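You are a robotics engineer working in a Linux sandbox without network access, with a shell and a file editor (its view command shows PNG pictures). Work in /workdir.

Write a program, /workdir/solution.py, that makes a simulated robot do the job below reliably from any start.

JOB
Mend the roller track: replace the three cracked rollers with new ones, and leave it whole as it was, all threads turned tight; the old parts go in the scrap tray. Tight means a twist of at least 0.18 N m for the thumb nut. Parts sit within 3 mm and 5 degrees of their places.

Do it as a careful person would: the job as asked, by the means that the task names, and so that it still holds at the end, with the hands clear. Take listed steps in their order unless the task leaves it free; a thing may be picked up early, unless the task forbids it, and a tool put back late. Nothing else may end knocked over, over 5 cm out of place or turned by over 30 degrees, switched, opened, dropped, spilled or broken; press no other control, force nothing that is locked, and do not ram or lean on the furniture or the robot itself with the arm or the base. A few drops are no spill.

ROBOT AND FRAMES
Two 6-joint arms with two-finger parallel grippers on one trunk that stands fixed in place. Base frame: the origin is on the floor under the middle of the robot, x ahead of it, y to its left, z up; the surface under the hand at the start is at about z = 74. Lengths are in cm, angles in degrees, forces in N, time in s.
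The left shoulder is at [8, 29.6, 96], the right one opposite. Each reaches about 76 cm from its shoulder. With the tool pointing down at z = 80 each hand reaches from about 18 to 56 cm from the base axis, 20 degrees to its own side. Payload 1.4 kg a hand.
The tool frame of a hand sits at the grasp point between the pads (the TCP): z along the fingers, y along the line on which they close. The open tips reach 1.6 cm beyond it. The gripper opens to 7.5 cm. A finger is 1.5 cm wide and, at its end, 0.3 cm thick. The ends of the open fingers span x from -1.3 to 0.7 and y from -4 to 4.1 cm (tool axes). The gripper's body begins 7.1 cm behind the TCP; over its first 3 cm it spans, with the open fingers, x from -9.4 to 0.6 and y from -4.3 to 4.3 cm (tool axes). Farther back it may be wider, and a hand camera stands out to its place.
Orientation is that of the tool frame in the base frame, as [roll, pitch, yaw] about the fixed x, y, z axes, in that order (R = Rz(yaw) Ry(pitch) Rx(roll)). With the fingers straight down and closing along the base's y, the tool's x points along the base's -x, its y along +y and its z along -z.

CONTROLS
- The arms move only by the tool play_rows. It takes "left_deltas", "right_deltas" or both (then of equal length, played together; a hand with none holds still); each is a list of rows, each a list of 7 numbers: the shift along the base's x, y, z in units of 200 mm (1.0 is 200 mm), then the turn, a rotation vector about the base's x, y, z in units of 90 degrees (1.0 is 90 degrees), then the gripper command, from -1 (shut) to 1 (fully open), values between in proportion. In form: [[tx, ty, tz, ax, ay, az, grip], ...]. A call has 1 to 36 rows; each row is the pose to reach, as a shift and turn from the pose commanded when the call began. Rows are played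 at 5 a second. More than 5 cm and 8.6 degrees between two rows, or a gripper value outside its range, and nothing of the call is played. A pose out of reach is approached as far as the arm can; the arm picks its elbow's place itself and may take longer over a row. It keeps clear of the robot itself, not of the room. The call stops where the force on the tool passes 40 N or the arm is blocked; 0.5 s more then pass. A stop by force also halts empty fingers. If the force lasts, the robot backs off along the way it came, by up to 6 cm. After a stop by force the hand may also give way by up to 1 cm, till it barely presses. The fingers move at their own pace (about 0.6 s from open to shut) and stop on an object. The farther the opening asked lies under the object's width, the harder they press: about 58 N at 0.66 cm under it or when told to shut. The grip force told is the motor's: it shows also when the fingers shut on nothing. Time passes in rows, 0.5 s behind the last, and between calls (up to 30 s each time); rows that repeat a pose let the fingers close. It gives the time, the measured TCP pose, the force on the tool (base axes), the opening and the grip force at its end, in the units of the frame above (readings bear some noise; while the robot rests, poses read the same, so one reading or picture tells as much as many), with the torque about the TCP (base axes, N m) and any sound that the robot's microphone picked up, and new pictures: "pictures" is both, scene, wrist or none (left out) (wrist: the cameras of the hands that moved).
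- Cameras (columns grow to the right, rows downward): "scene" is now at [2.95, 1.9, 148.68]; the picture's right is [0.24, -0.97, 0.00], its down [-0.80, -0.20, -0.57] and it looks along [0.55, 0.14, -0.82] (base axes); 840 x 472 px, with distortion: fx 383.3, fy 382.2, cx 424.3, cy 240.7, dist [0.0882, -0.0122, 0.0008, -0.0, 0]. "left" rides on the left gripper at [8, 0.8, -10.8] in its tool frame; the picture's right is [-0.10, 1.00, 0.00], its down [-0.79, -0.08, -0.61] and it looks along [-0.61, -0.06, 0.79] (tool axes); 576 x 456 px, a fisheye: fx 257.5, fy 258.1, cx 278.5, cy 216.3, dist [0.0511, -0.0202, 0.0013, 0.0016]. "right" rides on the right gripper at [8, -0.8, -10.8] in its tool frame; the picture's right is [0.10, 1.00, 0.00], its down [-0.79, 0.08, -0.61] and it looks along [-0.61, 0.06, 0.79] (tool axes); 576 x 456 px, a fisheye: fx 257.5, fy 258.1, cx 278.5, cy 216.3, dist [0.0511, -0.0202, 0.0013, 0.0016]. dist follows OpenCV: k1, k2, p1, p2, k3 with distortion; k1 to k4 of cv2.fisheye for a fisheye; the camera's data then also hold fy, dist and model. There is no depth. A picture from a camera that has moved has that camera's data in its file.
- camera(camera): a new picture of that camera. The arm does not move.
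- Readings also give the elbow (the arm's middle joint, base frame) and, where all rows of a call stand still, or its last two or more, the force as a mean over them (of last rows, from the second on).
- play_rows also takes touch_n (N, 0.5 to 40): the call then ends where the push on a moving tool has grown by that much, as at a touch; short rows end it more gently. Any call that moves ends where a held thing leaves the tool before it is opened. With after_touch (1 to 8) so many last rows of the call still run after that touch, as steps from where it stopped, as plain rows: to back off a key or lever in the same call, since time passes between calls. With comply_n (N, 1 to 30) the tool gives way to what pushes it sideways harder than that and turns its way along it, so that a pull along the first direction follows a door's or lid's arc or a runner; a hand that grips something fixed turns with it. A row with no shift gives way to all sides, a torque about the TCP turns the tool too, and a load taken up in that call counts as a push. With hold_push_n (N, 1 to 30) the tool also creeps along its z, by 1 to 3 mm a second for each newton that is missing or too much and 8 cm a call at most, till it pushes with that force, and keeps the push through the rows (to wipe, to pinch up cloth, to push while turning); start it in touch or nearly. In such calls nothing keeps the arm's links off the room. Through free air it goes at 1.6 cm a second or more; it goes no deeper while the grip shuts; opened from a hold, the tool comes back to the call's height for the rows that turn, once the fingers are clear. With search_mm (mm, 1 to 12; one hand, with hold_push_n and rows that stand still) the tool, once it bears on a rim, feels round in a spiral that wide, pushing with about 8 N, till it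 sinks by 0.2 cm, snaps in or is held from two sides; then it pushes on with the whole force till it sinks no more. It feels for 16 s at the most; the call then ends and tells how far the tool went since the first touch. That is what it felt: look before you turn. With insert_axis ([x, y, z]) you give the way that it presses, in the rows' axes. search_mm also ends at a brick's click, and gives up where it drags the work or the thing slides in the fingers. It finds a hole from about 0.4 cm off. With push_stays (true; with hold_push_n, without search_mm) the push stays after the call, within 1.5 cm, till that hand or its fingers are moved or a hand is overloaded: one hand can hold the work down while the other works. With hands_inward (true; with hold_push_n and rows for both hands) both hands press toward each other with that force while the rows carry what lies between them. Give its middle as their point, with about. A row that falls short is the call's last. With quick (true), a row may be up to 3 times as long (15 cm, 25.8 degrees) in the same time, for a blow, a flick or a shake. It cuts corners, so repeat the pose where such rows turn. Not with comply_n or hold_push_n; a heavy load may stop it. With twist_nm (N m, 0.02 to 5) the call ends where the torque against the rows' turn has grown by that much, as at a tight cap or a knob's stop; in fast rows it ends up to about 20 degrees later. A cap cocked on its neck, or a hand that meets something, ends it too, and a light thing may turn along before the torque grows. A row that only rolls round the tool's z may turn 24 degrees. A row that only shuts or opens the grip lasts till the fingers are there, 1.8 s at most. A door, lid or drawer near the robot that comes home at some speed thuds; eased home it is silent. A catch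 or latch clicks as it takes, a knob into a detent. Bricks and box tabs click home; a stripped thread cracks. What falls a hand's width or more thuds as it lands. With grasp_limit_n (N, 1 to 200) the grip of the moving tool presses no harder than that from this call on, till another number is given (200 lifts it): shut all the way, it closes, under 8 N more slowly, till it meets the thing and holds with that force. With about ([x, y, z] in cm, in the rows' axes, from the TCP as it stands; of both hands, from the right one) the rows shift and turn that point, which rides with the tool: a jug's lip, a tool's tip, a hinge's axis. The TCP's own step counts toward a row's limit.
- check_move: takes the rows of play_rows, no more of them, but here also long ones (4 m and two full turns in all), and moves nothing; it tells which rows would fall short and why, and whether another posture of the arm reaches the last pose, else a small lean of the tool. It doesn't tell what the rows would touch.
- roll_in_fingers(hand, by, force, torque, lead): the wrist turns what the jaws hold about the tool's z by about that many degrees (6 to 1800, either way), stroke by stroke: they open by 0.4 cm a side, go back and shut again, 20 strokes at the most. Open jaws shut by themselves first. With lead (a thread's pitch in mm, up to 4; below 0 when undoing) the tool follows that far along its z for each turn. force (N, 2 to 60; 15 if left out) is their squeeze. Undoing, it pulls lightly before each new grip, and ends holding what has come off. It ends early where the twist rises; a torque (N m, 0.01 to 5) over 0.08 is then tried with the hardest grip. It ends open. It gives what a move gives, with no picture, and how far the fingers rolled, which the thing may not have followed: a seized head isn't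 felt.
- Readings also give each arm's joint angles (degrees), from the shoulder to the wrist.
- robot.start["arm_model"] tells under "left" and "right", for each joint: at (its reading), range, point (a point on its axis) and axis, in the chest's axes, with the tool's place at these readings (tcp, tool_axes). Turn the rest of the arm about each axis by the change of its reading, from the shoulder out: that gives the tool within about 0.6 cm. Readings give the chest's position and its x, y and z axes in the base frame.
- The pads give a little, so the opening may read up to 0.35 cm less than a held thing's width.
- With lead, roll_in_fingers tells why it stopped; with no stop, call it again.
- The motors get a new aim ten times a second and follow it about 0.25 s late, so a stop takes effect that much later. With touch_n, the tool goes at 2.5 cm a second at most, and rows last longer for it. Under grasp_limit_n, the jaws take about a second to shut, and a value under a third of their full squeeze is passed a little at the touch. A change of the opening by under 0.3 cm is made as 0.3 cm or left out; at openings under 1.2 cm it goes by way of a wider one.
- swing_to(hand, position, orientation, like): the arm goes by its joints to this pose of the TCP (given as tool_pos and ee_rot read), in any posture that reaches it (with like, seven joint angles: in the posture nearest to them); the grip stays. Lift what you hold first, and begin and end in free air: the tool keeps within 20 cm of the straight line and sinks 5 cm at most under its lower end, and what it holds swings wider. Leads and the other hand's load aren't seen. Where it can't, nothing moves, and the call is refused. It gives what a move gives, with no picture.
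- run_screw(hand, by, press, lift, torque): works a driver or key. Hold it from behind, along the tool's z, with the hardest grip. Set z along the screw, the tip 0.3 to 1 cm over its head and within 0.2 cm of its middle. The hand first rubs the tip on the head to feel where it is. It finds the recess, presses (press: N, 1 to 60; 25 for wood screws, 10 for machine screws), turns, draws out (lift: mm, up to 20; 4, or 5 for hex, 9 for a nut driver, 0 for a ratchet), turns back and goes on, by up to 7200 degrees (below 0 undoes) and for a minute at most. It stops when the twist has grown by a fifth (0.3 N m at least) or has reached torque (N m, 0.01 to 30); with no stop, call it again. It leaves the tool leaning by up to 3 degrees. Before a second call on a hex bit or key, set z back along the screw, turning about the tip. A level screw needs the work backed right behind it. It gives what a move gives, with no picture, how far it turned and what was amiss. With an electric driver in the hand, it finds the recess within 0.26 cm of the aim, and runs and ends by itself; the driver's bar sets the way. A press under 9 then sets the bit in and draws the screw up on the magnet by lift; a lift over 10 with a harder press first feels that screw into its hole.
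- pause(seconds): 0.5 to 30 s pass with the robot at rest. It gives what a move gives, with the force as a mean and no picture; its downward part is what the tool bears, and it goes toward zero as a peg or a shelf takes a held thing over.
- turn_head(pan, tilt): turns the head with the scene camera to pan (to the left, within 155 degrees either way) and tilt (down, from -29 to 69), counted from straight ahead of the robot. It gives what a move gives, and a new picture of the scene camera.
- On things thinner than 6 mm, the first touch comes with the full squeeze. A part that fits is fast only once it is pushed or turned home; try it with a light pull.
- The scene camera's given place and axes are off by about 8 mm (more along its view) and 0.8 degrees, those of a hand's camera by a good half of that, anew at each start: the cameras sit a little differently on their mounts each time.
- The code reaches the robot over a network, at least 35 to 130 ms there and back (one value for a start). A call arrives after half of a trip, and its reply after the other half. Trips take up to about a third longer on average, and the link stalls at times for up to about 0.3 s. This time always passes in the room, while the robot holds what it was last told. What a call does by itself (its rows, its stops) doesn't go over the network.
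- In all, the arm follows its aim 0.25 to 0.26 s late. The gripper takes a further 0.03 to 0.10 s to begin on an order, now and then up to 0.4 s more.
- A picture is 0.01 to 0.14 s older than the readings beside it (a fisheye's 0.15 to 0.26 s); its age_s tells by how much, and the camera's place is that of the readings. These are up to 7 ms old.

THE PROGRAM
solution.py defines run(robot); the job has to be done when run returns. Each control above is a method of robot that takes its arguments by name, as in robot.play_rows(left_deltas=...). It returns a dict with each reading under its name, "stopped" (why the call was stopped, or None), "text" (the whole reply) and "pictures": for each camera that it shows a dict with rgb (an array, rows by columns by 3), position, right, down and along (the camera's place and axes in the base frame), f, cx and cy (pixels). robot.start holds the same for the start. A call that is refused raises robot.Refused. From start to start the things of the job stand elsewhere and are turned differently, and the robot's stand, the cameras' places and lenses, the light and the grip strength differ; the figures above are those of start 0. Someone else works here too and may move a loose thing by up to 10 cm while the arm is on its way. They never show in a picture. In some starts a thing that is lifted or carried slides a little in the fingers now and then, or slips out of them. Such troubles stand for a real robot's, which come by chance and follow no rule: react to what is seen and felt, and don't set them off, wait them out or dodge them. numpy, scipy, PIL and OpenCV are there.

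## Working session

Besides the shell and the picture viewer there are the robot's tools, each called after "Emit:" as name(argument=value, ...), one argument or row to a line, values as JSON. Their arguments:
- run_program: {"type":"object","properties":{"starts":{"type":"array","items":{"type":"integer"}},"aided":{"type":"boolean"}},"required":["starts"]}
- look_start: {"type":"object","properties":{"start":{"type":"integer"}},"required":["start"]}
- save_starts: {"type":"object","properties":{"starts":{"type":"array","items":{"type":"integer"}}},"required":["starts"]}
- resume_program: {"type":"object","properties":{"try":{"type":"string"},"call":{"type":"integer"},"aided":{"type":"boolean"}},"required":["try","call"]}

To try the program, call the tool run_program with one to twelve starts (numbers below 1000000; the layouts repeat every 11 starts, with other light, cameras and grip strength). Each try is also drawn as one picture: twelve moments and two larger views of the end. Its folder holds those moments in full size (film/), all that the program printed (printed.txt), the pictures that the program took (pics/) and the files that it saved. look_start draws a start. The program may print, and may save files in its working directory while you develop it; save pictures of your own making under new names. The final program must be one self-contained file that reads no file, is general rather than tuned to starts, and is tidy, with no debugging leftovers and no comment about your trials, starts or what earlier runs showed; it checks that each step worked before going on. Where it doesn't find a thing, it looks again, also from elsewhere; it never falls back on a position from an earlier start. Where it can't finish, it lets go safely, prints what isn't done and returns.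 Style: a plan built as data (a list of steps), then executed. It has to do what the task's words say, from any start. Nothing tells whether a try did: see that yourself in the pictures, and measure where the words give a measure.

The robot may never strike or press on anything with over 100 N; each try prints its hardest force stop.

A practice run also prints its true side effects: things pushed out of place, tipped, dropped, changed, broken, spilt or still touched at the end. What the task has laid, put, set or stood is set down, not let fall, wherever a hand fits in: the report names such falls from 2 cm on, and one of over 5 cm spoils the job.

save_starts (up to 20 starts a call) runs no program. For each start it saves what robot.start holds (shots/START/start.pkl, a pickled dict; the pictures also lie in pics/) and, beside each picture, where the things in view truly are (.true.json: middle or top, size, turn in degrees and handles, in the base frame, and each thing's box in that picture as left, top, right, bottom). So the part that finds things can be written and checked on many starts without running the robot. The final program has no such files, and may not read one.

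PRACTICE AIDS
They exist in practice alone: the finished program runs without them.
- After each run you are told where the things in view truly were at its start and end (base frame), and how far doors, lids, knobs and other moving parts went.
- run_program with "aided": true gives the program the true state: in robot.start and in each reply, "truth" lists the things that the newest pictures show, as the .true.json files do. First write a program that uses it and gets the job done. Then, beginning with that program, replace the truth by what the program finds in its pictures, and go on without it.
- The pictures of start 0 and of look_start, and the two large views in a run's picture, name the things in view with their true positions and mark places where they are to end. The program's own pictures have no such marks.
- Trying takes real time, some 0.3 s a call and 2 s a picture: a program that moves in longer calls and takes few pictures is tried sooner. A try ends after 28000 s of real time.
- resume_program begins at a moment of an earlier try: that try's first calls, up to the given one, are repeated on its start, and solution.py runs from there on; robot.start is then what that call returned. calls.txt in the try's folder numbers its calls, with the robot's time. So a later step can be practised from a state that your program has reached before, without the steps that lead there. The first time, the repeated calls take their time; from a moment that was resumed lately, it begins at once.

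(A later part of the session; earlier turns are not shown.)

View /workdir/tmp/a.png

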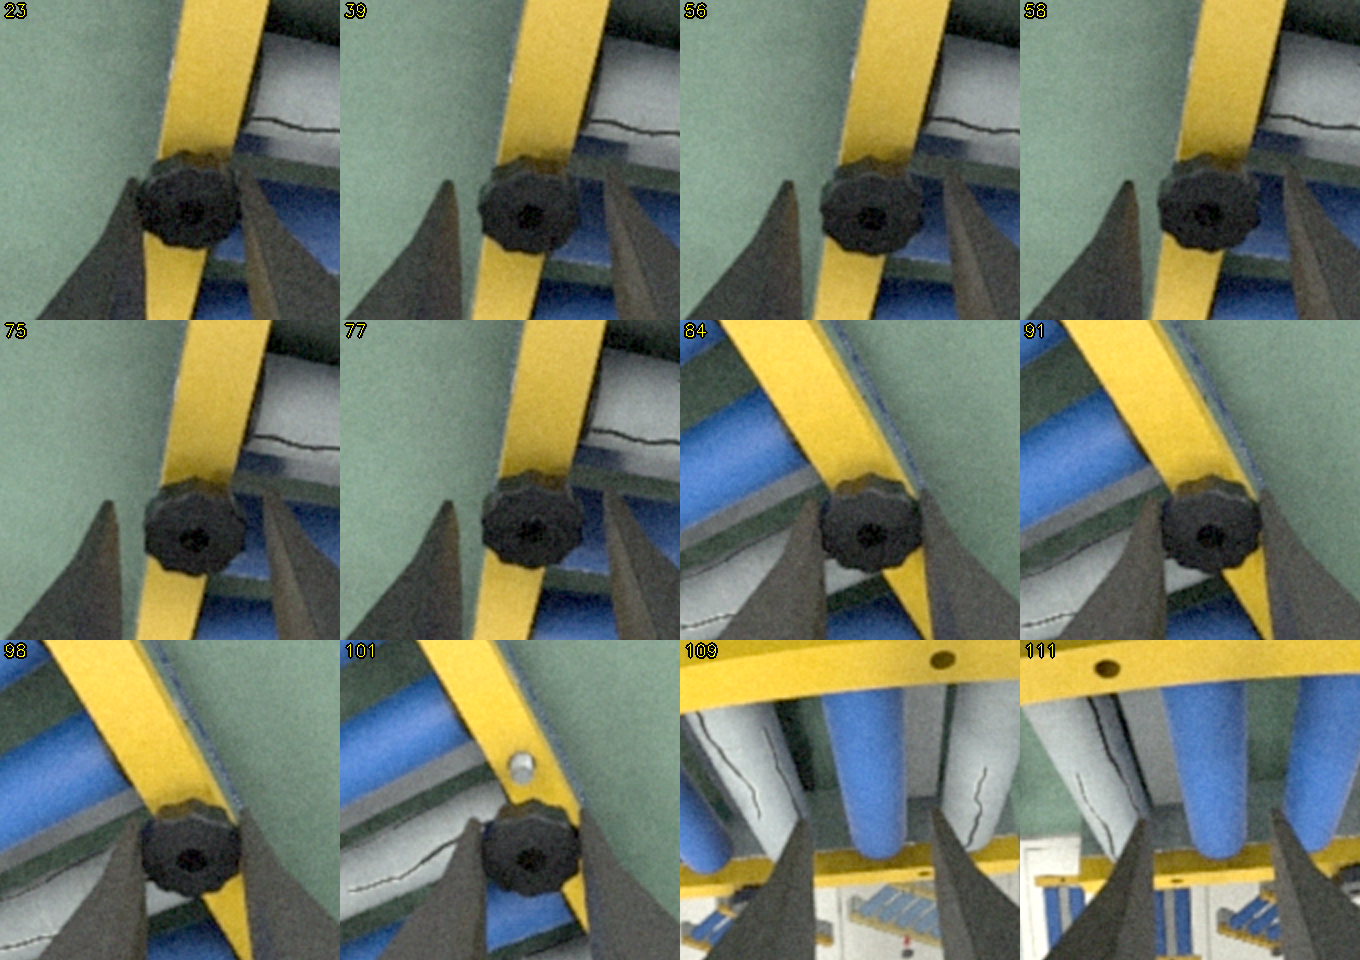

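```bash
cd /workdir && ls && cat dev.py | head -80 && wc -l src/*.py solution.py && cmp solution.py old/final_038.py && echo same
```

```text
base.py
build.py
dev.py
doc.txt
ed.py
final.py
harness.py
kin.py
lg
mont.py
old
pics
runs
shots
solution.py
src
start0
t1.py
t10.py
t11.py
t12.py
t13.py
t2.py
t3.py
t4.py
t5.py
t6.py
t7.py
t8.py
t9.py
tb.py
tmp
x1.py
x2.py
x3.py
x4.py
x5.py
xlib.py
import glob,pickle,sys,json,os
for _f in sorted(glob.glob('/workdir/src/[a-z]_*.py')): exec(open(_f).read())
np.set_printoptions(precision=2,suppress=True,linewidth=170)
def toolpose(r,h='left'):
    T=np.eye(4); T[:3,:3]=Rotation.from_euler('xyz',r[h+'_ee_rot'],degrees=True).as_matrix(); T[:3,3]=r[h+'_tool_pos']; return T
def draw(view,fits,s=2,crop=None,label=None):
    im=(255*np.clip(view.lens['rgb']/max(90,np.percentile(view.lens['rgb'],99.5)),0,1)**.7).astype(np.uint8)[:,:,::-1]
    im=cv2.resize(np.ascontiguousarray(im),None,fx=s,fy=s,interpolation=cv2.INTER_CUBIC)
    for c in cv2.findContours(cv2.resize(view.free,None,fx=s,fy=s,interpolation=0),cv2.RETR_LIST,cv2.CHAIN_APPROX_NONE)[0]: im[c[:,0,1],c[:,0,0]]=(160,160,0)
    for f in fits:
        if not hasattr(f,'last'): continue
        uv,n,miss,clear,col,P=f.last; uv=view.project(apply(f.T,P))
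        for p,m,c in zip(uv,miss,clear):
            cv2.circle(im,tuple(np.round(((p+.5)*s-.5)*4).astype(int)),4,(0,255,0) if abs(m)<1.2 and c>.15 else (0,0,255) if c>.15 else (255,0,255),-1,cv2.LINE_AA,2)
    if crop: x,y,w,h=crop; im=np.ascontiguousarray(im[int(y*s):int((y+h)*s),int(x*s):int((x+w)*s)])
    if label: cv2.putText(im,label,(4,16),0,.55,(0,0,0),3); cv2.putText(im,label,(4,16),0,.55,(0,255,255),1)
    return im
def tile(ims,cols,out='/workdir/tmp/a.png'):
    h=max(i.shape[0] for i in ims); w=max(i.shape[1] for i in ims)
    ims=[np.pad(i,((0,h-i.shape[0]),(0,w-i.shape[1]),(0,0))) for i in ims]
    while len(ims)%cols: ims.append(np.zeros_like(ims[0]))
    cv2.imwrite(out,np.vstack([np.hstack(ims[i:i+cols]) for i in range(0,len(ims),cols)]))
def truth(st):
    return [t for c in ('scene','left','right') for t in json.load(open(f'/workdir/shots/{st}/pics/000_{c}.true.json'))['things']]
import io,zlib
def loads(b):
    class U(pickle.Unpickler):
        def persistent_load(s,x): return None if x=='ROBOT' else globals()[x]
    return U(io.BytesIO(b)).load()
def rundir(r): return glob.glob(f'/workdir/runs/{r}*')[0]
def fits(r): return loads(open(rundir(r)+'/fits.pkl','rb').read())
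def picture(r,call,cam='left'):
    cams=[int(l.split()[0]) for l in open(rundir(r)+'/calls.txt') if l.split()[-1] in('camera','turn_head')]
    files=sorted((f for f in glob.glob(rundir(r)+'/pics/*.png') if int(os.path.basename(f).split('_')[0])>0),key=lambda f:int(os.path.basename(f).split('_')[0]))
    p=files[cams.index(call)-len(cams)][:-4]
    j=json.load(open(p+'.json')); j['rgb']=cv2.imread(p+'.png')[:,:,::-1].copy(); return j
def view_of(r,f):
    v=View(picture(r,f['call'],f['cam'])); v.place=f['place']; v.free=np.frombuffer(zlib.decompress(f['free']),np.uint8).reshape(v.free.shape).copy(); return v
def redo(r,f,v=None): return Fit(v or view_of(r,f),f['shapes'],*f['a'],**f['kw'])
def show(r,calls,cols=2,s=1.5,crop=(40,0,500,330)):
    F,_=fits(r); ims=[]; calls=[min({f['call'] for f in F},key=lambda x:abs(x-c)) for c in calls]
    for c in calls:
        fs=[f for f in F if f['call']==c]; best={}
        for f in fs:
            k=len(f['shapes'])
            if k not in best or f['count']>best[k]['count']: best[k]=f
        v=view_of(r,fs[0]); ims.append(draw(v,[redo(r,f,v) for f in best.values()],s,crop,f"{c} "+' '.join(f"{f['share']:.2f}/{f['count']}" for f in best.values())))
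    tile(ims,cols)
def shows(items,cols=3,s=2,crop=(170,110,230,210),pick=lambda f:len(f['shapes'])<6):
    ims=[];cache={}
    for r,c in items:
        F=cache.setdefault(r,None) or fits(r)[0]; cache[r]=F
        c=min({f['call'] for f in F},key=lambda x:abs(x-c))
        f=max((f for f in F if f['call']==c and pick(f)),key=lambda f:f['share']); v=view_of(r,f); q=redo(r,f,v)
        ims.append(draw(v,[q],s,crop,f"{r[4:]} {c} {q.share:.2f} {q.firm:.2f}"))
    tile(ims,cols)
def note(*a,**k): print('   ',*a,end=' ')
    90 src/a_geometry.py
   314 src/b_vision.py
   186 src/c_arm.py
   183 src/d_parts.py
   241 src/e_bench.py
   178 src/f_hands.py
   472 src/g_job.py
  1641 solution.py
  3305 total
same
```

```bash
cd /workdir && ls -d */038* 2>/dev/null | head -20; ls tries 2>/dev/null | tail -15
```

```text
runs/038_start101
runs/038_start102
runs/038_start103
runs/038_start104
runs/038_start105
runs/038_start106
runs/038_start107
runs/038_start108
runs/038_start109
runs/038_start110
runs/038_start111
runs/038_start112
```

```bash
cd /workdir && cat runs/038_start108/printed.txt | head -30; sed -n 95,175p runs/038_start108/calls.txt | cut -c1-100 | paste -sd' ' | cut -c1-3000
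```

```text
Could not take off the near thumb nut: stopped in row 31 (left hand): the held thing left the tool
Could not take off the near thumb nut: the thumb nut is not where it was
Could not take off the near thumb nut: the thumb nut is not where it was
Could not take off the near thumb nut: the thumb nut is not where it was
Could not take off the near thumb nut: the thumb nut is not where it was
Could not take off the near thumb nut: the thumb nut is not where it was
Not done: take off the near thumb nut; take off the near guide bar; scrap cracked roller 1; fit a sound roller as number 1; scrap cracked roller 3; fit a sound roller as number 3; scrap cracked roller 6; fit a sound roller as number 6; check the rollers; put the guide bar back; start the thumb nut; tighten the thumb nut; check the rollers once more; look the track over and clear the hand
95 256.0 s play_rows 96 257.2 s play_rows 97 261.7 s play_rows 98 261.8 s camera 99 262.8 s play_rows 100 264.0 s play_rows 101 264.1 s camera 102 270.9 s play_rows 103 271.9 s play_rows 104 273.1 s play_rows 105 274.2 s play_rows 106 279.6 s play_rows 107 279.7 s camera 108 286.5 s play_rows 109 286.6 s camera 110 290.5 s play_rows 111 290.6 s camera 112 296.8 s play_rows 113 296.9 s camera 114 299.1 s play_rows 115 299.2 s camera 116 303.5 s play_rows 117 303.6 s camera 118 304.8 s play_rows 119 306.0 s play_rows 120 308.0 s play_rows 121 313.6 s play_rows 122 313.7 s camera 123 320.4 s play_rows 124 320.5 s camera 125 324.5 s play_rows 126 324.5 s camera 127 330.6 s play_rows 128 330.7 s camera 129 332.0 s play_rows 130 332.1 s camera 131 335.8 s play_rows 132 335.9 s camera 133 337.1 s play_rows 134 338.3 s play_rows 135 340.3 s play_rows 136 345.9 s play_rows 137 345.9 s camera 138 352.2 s play_rows 139 352.3 s camera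 140 356.3 s play_rows 141 356.4 s camera 142 362.5 s play_rows 143 362.6 s camera 144 363.9 s play_rows 145 364.0 s camera 146 367.4 s play_rows 147 367.5 s camera 148 368.8 s play_rows 149 370.0 s play_rows 150 371.9 s play_rows 151 377.6 s play_rows 152 377.6 s camera 153 383.9 s play_rows 154 384.0 s camera 155 388.0 s play_rows 156 388.1 s camera 157 394.2 s play_rows 158 394.3 s camera 159 395.6 s play_rows 160 395.7 s camera 161 399.1 s play_rows 162 399.2 s camera 163 402.7 s play_rows 164 402.8 s camera 165 404.0 s play_rows 166 405.2 s play_rows 167 407.8 s play_rows 168 413.4 s play_rows 169 413.4 s camera 170 420.5 s play_rows 171 420.5 s camera 172 424.5 s play_rows 173 424.6 s camera 174 430.7 s play_rows 175 430.8 s camera
```

```bash
cd /workdir && cat src/g_job.py
```

```text
# ---------------------------------------------------------------- the steps

STROKE = (-75, 69)  # yaws of the hand between which it turns the nut
CLIMB = PITCH * (STROKE[1] - STROKE[0]) / 360
TILT = 8.3  # a roller tilted so far clears the near rail and still fits under the far bar
TIGHT = 0.38  # N m as read: well over the 0.18 asked, also after the wrist's own friction
# Where a hole or a slot is sought: twice where it is seen, then round about.
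OFFSETS = [(0, 0), (0, 0), (-1, 0), (0, 1), (0, -1), (1, 0), (-1, 1), (1, -1), (-1, -1), (1, 1)]


class Job(Handler):
    def __init__(self, robot):
        super().__init__(robot)
        self.idle_arm = Arm(robot, "right")
        self.surveyed, self.threaded, self.tight = False, True, True
        # Where the pictures place the bar and the nut while the stud centres them.
        self.bar_bias, self.nut_bias = np.zeros(3), np.zeros(3)

    # ------------------------------------------------------------ taking stock

    def find_track(self):
        """Finds the track from the head, which is turned if need be; gives the picture."""
        self.travel(ASIDE)
        for pan, tilt in ((None, None), (25, 50), (0, 50), (12, 60)):
            if pan is not None:
                self.robot.turn_head(pan=pan, tilt=tilt)
            scene = self.scene()
            guesses = TopView(scene, TABLE + 6).search(TRACK_PATTERN, np.arange(-45, 46, 3), 0.3, 2)
            fit = self.catch_track(scene, guesses) if guesses else None
            note("track in scene", fit and (fit.share, fit.count))
            if fit and fit.share > 0.38:
                self.track = fit.T
                return scene
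        raise Trouble("the track is not to be seen")

    def survey(self):
        """Learns how the cameras and the fingers truly sit, and where everything is."""
        arm = self.arm
        self.idle_arm.move(hand_pose((28, -38, 97)))
        for lookout in (hand_pose((42, 32, 104), 0, 65), hand_pose((42, 40, 104), 25, 75), ASIDE):
            arm.move(lookout)
            if arm.find_mount():
                break
        scene = self.find_track()
        self.rollers = []
        for slot in SLOTS:
            top = scene.project(apply(self.track, [(x, slot, 5.4) for x in np.arange(-5, 6)]))
            colour = "blue" if scene.sample(scene.tint["blue"], top).mean() > 0.5 else "pale"
            self.rollers.append(Roller(colour, in_slot(slot)))
        if sum(roller.cracked for roller in self.rollers) != 3:
            raise Trouble("the three cracked rollers are not told from the others")
        in_scene = self.fit_track(scene).T
        self.track, sightings = levelled(in_scene, TABLE), []
        for at, yaw, lean in (((-10, 0, 15), 0, 10), ((-6, 10, 12), 0, 35), ((-6, -10, 12), 0, 35),
                              ((-RAIL, 0, 13), STROKE[1], 0), ((-RAIL, 0, 13), STROKE[0], 0)):
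            arm.settle(self.track @ hand_pose(at, yaw, lean))
            fit = self.catch_track(arm.look(), [self.track])
            note("sighting", fit.share, twist_of(fit.T))
            if fit.share < 0.55 or sightings and np.linalg.norm((fit.T - self.track)[:3, 3]) > 2.5:
                raise Trouble("the track is not where it was")
            sightings.append((arm.tool, fit.T))
            if len(sightings) in (1, 5):
                self.track = arm.find_skew(sightings)
        fix = self.track @ inv(in_scene)
        self.scene_fix, scene.place, arm.view = fix @ self.scene_fix, fix @ scene.place, None
        self.ground = TopView(scene, TABLE)
        self.tray.T = next(iter(self.search(self.tray, scene, [2.4])), None)
        places = sorted(self.search(Roller("blue"), scene, [2.4])[:3], key=lambda T: T[1, 3])
        self.rollers += [Roller("blue", T=T) for T in (places + [None] * 3)[:3]]
        self.surveyed = True
        note("survey", twist_of(arm.skew), twist_of(self.track), [r.colour for r in self.rollers], [T[:3, 3] for T in places], self.tray.T[:3, 3])

    def far_tip(self):
        """Where the held roller's far axle is in the track."""
        return apply(self.held_in_track(), (AXLE_REACH, 0, 0))

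    def is_hooked(self):
        """Whether the hand holds a roller whose far axle is under the far bar."""
        return isinstance(self.held, Roller) and bool((np.abs(self.far_tip() - (8.7, 0, 4.1)) < (1.1, 15, 0.6)).all())

    def get_clear(self):
        """Lifts the hand out of the work; it keeps hold of a part that is free to come along."""
        arm, part = self.arm, self.held
        arm.play([arm.aim] * 2, may_stop=True)
        if part and (arm.width < part.width - 0.7 or self.is_hooked()):
            self.unseat(part)
            self.held = None
        if not self.held:
            arm.play([arm.aim] * 2, [np.clip(arm.width + 1.2, 3.5, 7.5)] * 2, may_stop=True)
        arm.play(arm.line(self.aloft(raised(arm.aim, 2)), pace=0.4), may_stop=True)

    def take_stock(self):
        """Brings all that is known up to date, before a plan is made."""
        if not self.surveyed:
            self.survey()
            return
        self.ground = TopView(self.find_track(), TABLE)
        self.track = levelled(self.track, TABLE)
        if self.held and self.held.name != "cracked roller":
            self.put_aside()
        if not self.held:
            self.look_over_rollers()

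    def look_over_rollers(self):
        """Finds the sound rollers that have left their seats; tells whether there are none."""
        doubtful = []
        for side in (1, -1):
            self.travel(self.track @ hand_pose((-7, 7.8 * side, 12), 0, 30))
            self.observe()
            doubtful += [r for r in self.rollers if r.seat is not None and r.seat[1, 3] * side > 0
                         and not r.cracked and not self.sits_well(r)]
        for roller in doubtful:
            self.look_for(roller)
        return all(roller.seat is not None for roller in doubtful)

    def check_rollers(self):
        if not self.look_over_rollers():
            raise Trouble("a roller is out of its slots")

    # ------------------------------------------------------------ the nut

    def nut_rise(self):
        return (self.nut.seat - on_stud(0, 0))[2, 3]

    def nut_hand(self, rise, yaw):
        return self.track @ on_stud(rise, yaw) @ self.nut.grips[0]

    def swing(self, rise, begin, end, climb=0.0, step=8.0):
        """Rows that turn the hand round the stud."""
        count = int(np.ceil(abs(end - begin) / step))
        return self.arm.line(self.nut_hand(rise, begin)) + [
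            self.nut_hand(rise + climb * t, begin + (end - begin) * t) for t in np.arange(1, count + 1) / count]

    def grip_nut(self, yaw):
        self.nut.seat = seat = on_stud(self.nut_rise(), yaw)
        self.find(self.nut)
        self.take(self.nut)
        self.held, self.nut.seat = None, seat

    def regrip_nut(self, begin, end, look):
        arm, rise = self.arm, self.nut_rise()
        arm.set_jaws(4.3)
        path = self.swing(rise, begin, end)
        arm.play(path + arm.shiver(path[-1]))
        self.nut.seat = on_stud(rise, end)
        if look:
            self.steer(lambda: self.see(self.nut) @ self.nut.grips[0], 0.15, 2)
        arm.set_jaws(0)
        if abs(arm.width - self.nut.width) > 0.4:
            self.unseat(self.nut)
            raise Trouble("the thumb nut is not between the fingers")

    def comes_off(self, hand):
        """A light pull on the nut, from that pose of the hand; it is undone if the thread holds."""
        low = self.arm.tool[2, 3]
        self.arm.move(raised(hand, 1.3))
        note("pull", self.arm.tool[2, 3] - low, self.arm.reading("force"))
        if self.arm.tool[2, 3] - low > 0.3:
            return True
        self.arm.move(hand)
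        return False

    def unscrew_nut(self):
        """Turns the nut back stroke by stroke, and ends holding it just over the stud."""
        (begin, end), self.tight = STROKE, False
        self.grip_nut(begin)
        for stroke in range(1, 25):
            self.arm.play(self.swing(self.nut_rise(), begin, end, CLIMB))
            self.nut.seat = seat = on_stud(min(self.nut_rise() + CLIMB, THREAD_LENGTH), end)
            if self.nut_rise() > THREAD_LENGTH - 0.12:
                self.hold(self.nut)
                self.see_held()
                self.nut_bias = np.clip((self.held_in_track() - seat)[:3, 3], -0.25, 0.25)
                note("nut bias", stroke, self.nut_bias)
                if self.comes_off(self.track @ seat @ self.nut.grips[0]):
                    self.threaded = False
                    return
                self.held, self.nut.seat = None, seat
            self.regrip_nut(end, begin, stroke % 4 == 0)
        raise Trouble("the thumb nut does not come off")

    def remove_nut(self):
        """Takes the nut off and lays it on the table."""
        if self.nut.seat is None:
            self.find(self.nut)
        if self.nut.seat is None:
            self.take(self.nut)
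        else:
            self.unscrew_nut()
        self.lift()
        self.put_aside()

    def start_nut(self):
        """Sets the nut on the stud and turns it till the thread holds against a pull."""
        arm, (end, begin), rests = self.arm, STROKE, STUD_TOP - 6.2
        self.find(self.nut)
        if self.nut.seat is None:
            self.take(self.nut)
            self.lift_to_fit()
        else:
            self.unscrew_nut()
        self.travel(self.hand_for(self.track @ on_stud(2.4, begin)))
        for dx, dy in OFFSETS[:6]:
            shift = pose(self.nut_bias + (0.2 * dx, 0.2 * dy, 0))
            self.bring(shift @ on_stud(rests + 0.45, begin))
            arm.rub(self.hand_for(self.track @ shift @ on_stud(rests - 0.15, begin)))
            note("nut rubbed", (self.held_in_track() - on_stud(0, 0))[:3, 3], arm.reading("force"))
            hands = [self.hand_for(self.track @ on_stud(THREAD_LENGTH, yaw)) for yaw in np.linspace(begin, end, 21)]
            arm.play(arm.line(arm.bearing_down(hands[0], 2.5))
                     + [stepped(T, step_between(hands[0], arm.bearing_down(hands[0], 2.5))) for T in hands[1:]])
            note("nut turned", (self.held_in_track() - on_stud(0, 0))[:3, 3], arm.reading("force"))
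            if not self.comes_off(hands[-1]):
                self.held, self.nut.seat, self.threaded = None, on_stud(THREAD_LENGTH - CLIMB, end), True
                return
            arm.settle(raised(hands[-1], 1.6), raised(hands[0], 1.6))
        raise Trouble("the thumb nut does not take the thread")

    def tighten_nut(self):
        """Runs the nut down stroke by stroke till it takes the full twist."""
        arm, (end, begin) = self.arm, STROKE
        if arm.opening > 0:
            self.grip_nut(begin)
        else:
            self.regrip_nut(end, begin, True)
        for stroke in range(1, 31):
            rise = self.nut_rise()
            step, twist = (8, 0.4) if rise > 0.15 else (4.2, 0.28)
            free = arm.play(self.swing(rise - 0.1, begin, end, -CLIMB, step), may_stop=True, twist_nm=twist)
            yaw = end if free else yaw_of(inv(self.track) @ arm.tool @ inv(self.nut.grips[0])) - 90
            self.nut.seat = on_stud(max(rise - CLIMB * (begin - yaw) / (begin - end), 0), yaw)
            self.regrip_nut(yaw, begin, stroke % 4 == 0 or not free)
            if (not free or rise == 0) and self.twist_home():
                break
        else:
            raise Trouble("the thumb nut does not get tight")
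        rise = self.nut_rise()
        note("tight after", stroke, rise)
        arm.set_jaws(4.3)
        arm.move(raised(arm.aim, 5), pace=0.6)
        if rise > 0.3:
            self.unscrew_nut()
            raise Trouble("the thumb nut binds before it is down")
        self.nut.seat, self.tight = on_stud(0, 0), True

    def twist_home(self):
        """Turns the nut on by small steps while reading the twist; tells whether it is tight."""
        twists = []
        for yaw in STROKE[1] - np.arange(3, 46, 3):
            self.arm.play([self.nut_hand(self.nut_rise(), yaw)] * 3)
            twists.append(self.arm.reading("moment")[2])
            if np.mean(twists[-2:]) > TIGHT:
                break
        note("twists", np.array(twists))
        if np.mean(sorted(twists)[-2:]) > 0.8 * TIGHT:
            return True
        self.nut.seat = on_stud(max(self.nut_rise() - PITCH * (STROKE[1] - yaw) / 360, 0), yaw)
        self.regrip_nut(yaw, STROKE[1], True)
        return False

    # ------------------------------------------------------------ the bar

    def remove_bar(self):
        """Lifts the bar off its stud and lays it on the table."""
        self.find(self.bar)
        if self.bar.aside:
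            return
        seated = self.bar.seat is not None
        self.take(self.bar)
        if seated:
            self.see_held()
            height = (self.held_in_track() - BAR_SEAT)[2, 3]
            self.push(raised(BAR_SEAT, 1.1))
            guided = self.push(raised(BAR_SEAT, 2.1)) - BAR_SEAT
            self.bar_bias = np.clip((*guided[:2, 3], height), -0.25, 0.25)
            note("bar bias", self.bar_bias, guided[2, 3])
            if guided[2, 3] < 1.2:
                self.push(BAR_SEAT)
                raise Trouble("the guide bar does not come up")
        self.lift()
        self.put_aside()

    def seat_bar(self):
        """Feels the bar onto its stud and presses it down on the rail."""
        arm, seat, rests = self.arm, pose(self.bar_bias) @ BAR_SEAT, STUD_TOP - RAIL_TOP
        self.find(self.bar)
        if self.bar.seat is not None:
            return
        self.take(self.bar)
        self.lift_to_fit()
        self.travel(self.hand_for(self.track @ raised(seat, rests + 1.3)))
        for dx, dy in OFFSETS:
            place = pose((0.2 * dx, 0.2 * dy, rests)) @ seat
            self.bring(raised(place, 0.45))
            arm.rub(self.hand_for(self.track @ place))
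            note("bar rubbed", (self.held_in_track() - seat)[:3, 3], arm.reading("force"))
            arm.press(arm.bearing_down(self.hand_for(self.track @ place), 3.5))
            self.observe()
            note("bar pressed", twist_of(inv(seat) @ self.held_in_track()), arm.reading("force"))
            if (self.held_in_track() - place)[2, 3] < -0.35:
                break
            arm.settle(self.hand_for(self.track @ raised(place, 0.8)), pace=0.4)
        else:
            raise Trouble("the guide bar does not find the stud")
        for yaw in (0, 0.8, -0.8, 1.5, -1.5):
            if self.push(raised(seat, 0.7) @ pose(turn=(0, 0, yaw)))[2, 3] < seat[2, 3] + 1.15:
                break
            self.push(raised(seat, 1.9) @ pose(turn=(0, 0, yaw)))
        got = inv(seat) @ self.push(raised(seat, -0.6))
        note("bar down", yaw, twist_of(got), arm.reading("force"))
        if got[2, 3] > 0.35:
            arm.move(self.hand_for(self.track @ raised(seat, rests + 1.3)), pace=0.3)
            raise Trouble("the guide bar does not go down")
        self.let_go(BAR_SEAT)
        self.find(self.bar)
        if self.bar.seat is None:
            raise Trouble("the guide bar is not in its seat")

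    # ------------------------------------------------------------ the rollers

    def work_free(self):
        """Tilts a roller that is held in the track and draws its far axle from under the bar."""
        tip = self.far_tip()
        if self.is_hooked():
            slot = min(SLOTS, key=lambda slot: abs(slot - tip[1]))
            for place in ((8.85, 4.03, 4), (8.8, 4.05, TILT), (8.0, 4.15, TILT), (6.7, 4.3, TILT)):
                self.push(in_slot(slot, *place))
                note("draw", self.far_tip(), self.arm.reading("force"))
            if self.is_hooked():
                raise Trouble("the roller does not come out")
        elif (np.abs(tip - (7.5, 0, 2)) < (1, 16, 2)).all():
            self.arm.press(self.track @ pose((-0.8, 0, 0.4)) @ inv(self.track) @ self.arm.aim)

    def scrap_roller(self, roller):
        """Takes a cracked roller from wherever it is and lays it in the scrap tray."""
        if self.held is not roller:
            fell_in = roller.seat is None and self.in_tray(levelled(roller.T, TABLE + 2))
            if not self.look_for(roller):
                if not fell_in:
                    raise Trouble("the cracked roller is not to be seen")
                self.rollers.remove(roller)
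                return
            self.take(roller)
            self.work_free()
            self.lift()
        # A roller that comes to rest against another settles beside it when it is let go.
        for rest in (0.9, 0.9, 2.0, 2.0, 3.0):
            self.find(self.tray)
            self.tray.T = (self.best_grip(self.tray, self.tray.T) or [self.tray.T])[0]
            lane = self.free_lane()
            places = [self.tray.T @ pose((-0.5, lane, 0), (roll, 0, 0)) for roll in (-12, -20, -30)]
            place = next((T for T in places if self.arm.reaches(self.aloft(self.hand_for(T)), 20)), None)
            if place is None:
                raise Trouble("the scrap tray is out of reach")
            note("lane", (inv(self.tray.T) @ place)[1, 3])
            if self.lower(place) < rest:
                self.let_go()
                self.rollers.remove(roller)
                return
        raise Trouble("there is no room in the scrap tray")

    def fit_roller(self, slot):
        """Takes a sound roller, one that lies on the track before any other, and seats it."""
        arm = self.arm
        roller = min((r for r in self.rollers if r.seat is None and not r.cracked),
                     key=lambda r: np.inf if r.T is None else np.linalg.norm((r.T - self.track)[:2, 3]))
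        self.find(roller)
        if roller.seat is not None:
            raise Trouble("the roller is in a seat already")
        self.take(roller)
        self.work_free()
        self.lift_to_fit()
        self.travel(self.hand_for(self.track @ in_slot(slot, 6.6, 7.5, TILT)))
        for side, lift in OFFSETS:
            y, z = slot + 0.17 * side, 4.55 + 0.2 * lift
            self.bring(in_slot(y, 7.2, z, TILT))
            note("before", apply(self.held_in_track(), (AXLE_REACH, 0, 0)), turn_of(self.held_in_track()))
            sweep = [in_slot(y + 0.3 * np.sin(k * np.pi / 3), min(7.3 + 0.3 * k, 8.5), z - 0.03 * k, TILT)
                     for k in range(1, 13)]
            arm.play([self.hand_for(self.track @ place) for place in sweep])
            self.push(in_slot(y, 8.7, z - 0.3, TILT))
            tip = self.far_tip()
            note("pushed", tip, arm.reading("force"))
            if tip[0] > 8.15 and abs(tip[2] - 4.05) < 0.3:
                break
            arm.settle(self.hand_for(self.track @ in_slot(slot, 7.0, 4.6, TILT)), pace=0.3)
        else:
            self.lift()
            raise Trouble("the axle does not find its slot")
        for place in ((9.3, 4.0, 8), (9.2, 4.0, 4), (8.75, 3.75, -0.3)):
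            self.push(in_slot(slot, *place))
            note("down", self.far_tip(), arm.reading("force"))
        self.let_go(in_slot(slot))
        self.find(roller)
        if roller.seat is None:
            raise Trouble("the roller is not in its slots")

    # ------------------------------------------------------------ the end

    def inspect(self):
        self.travel(self.track @ hand_pose((-9, 0, 14), 0, 20))
        self.observe()
        if not self.sits_well(self.bar):
            print("The guide bar is screwed down, but the last picture leaves a doubt about its seat.")
        self.travel(ASIDE)

    def give_up(self):
        """Sets down what the hand holds, if need be just where it is, and draws back."""
        arm = self.arm
        with suppress(Trouble, self.robot.Refused):
            self.get_clear()
            if self.held:
                self.put_aside()
        with suppress(Trouble, self.robot.Refused):
            if self.held:
                arm.play(arm.line(raised(arm.aim, TABLE - arm.aim[2, 3]), pace=0.3), may_stop=True, touch_n=6)
                self.let_go()
            self.travel(ASIDE)


# ---------------------------------------------------------------- the plan

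def make_plan(job):
    """The steps that are left, as (what, method, arguments)."""
    cracked = [roller for roller in job.rollers if roller.cracked]
    gaps = [slot for slot in SLOTS if job.roller_in(slot) in [None] + cracked]
    plan = [("scrap the loose cracked roller", "scrap_roller", (r,)) for r in cracked if r.seat is None]
    if gaps and not job.nut.aside:
        plan += [("take off the near thumb nut", "remove_nut", ())]
    if gaps and not job.bar.aside:
        plan += [("take off the near guide bar", "remove_bar", ())]
    for slot in sorted(gaps, key=lambda slot: job.roller_in(slot) is not None):
        number = SLOTS.index(slot) + 1
        if job.roller_in(slot):
            plan += [(f"scrap cracked roller {number}", "scrap_roller", (job.roller_in(slot),))]
        plan += [(f"fit a sound roller as number {number}", "fit_roller", (slot,))]
    if gaps or job.bar.aside:
        plan += [("check the rollers", "check_rollers", ())]
    if gaps or job.bar.seat is None:
        plan += [("put the guide bar back", "seat_bar", ())]
    if gaps or job.nut.seat is None or not job.threaded:
        plan += [("start the thumb nut", "start_nut", ())]
    if gaps or not job.tight:
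        plan += [("tighten the thumb nut", "tighten_nut", ())]
    return plan + [("check the rollers once more", "check_rollers", ()),
                   ("look the track over and clear the hand", "inspect", ())]


def run(robot):
    """Works through the plan; gives up after many setbacks, or several at the same step."""
    job, plan, setbacks = Job(robot), [("mend the track", None, ())], []
    while len(setbacks) < 20 and (len(setbacks) < 6 or len(set(setbacks[-6:])) > 1):
        what = "take stock"
        try:
            if setbacks:
                job.get_clear()
            job.take_stock()
            plan = make_plan(job)
            while plan:
                what, method, arguments = plan[0]
                note("STEP", what, job=job, name=method)
                getattr(job, method)(*arguments)
                plan.pop(0)
            print("The track is mended.")
            return
        except (Trouble, robot.Refused) as trouble:
            note("TROUBLE", what, trouble, job=job, name="trouble")
            print(f"Could not {what}: {trouble}")
            setbacks.append(what)
    job.give_up()
    print("Not done:", "; ".join(what for what, _, _ in plan))
```

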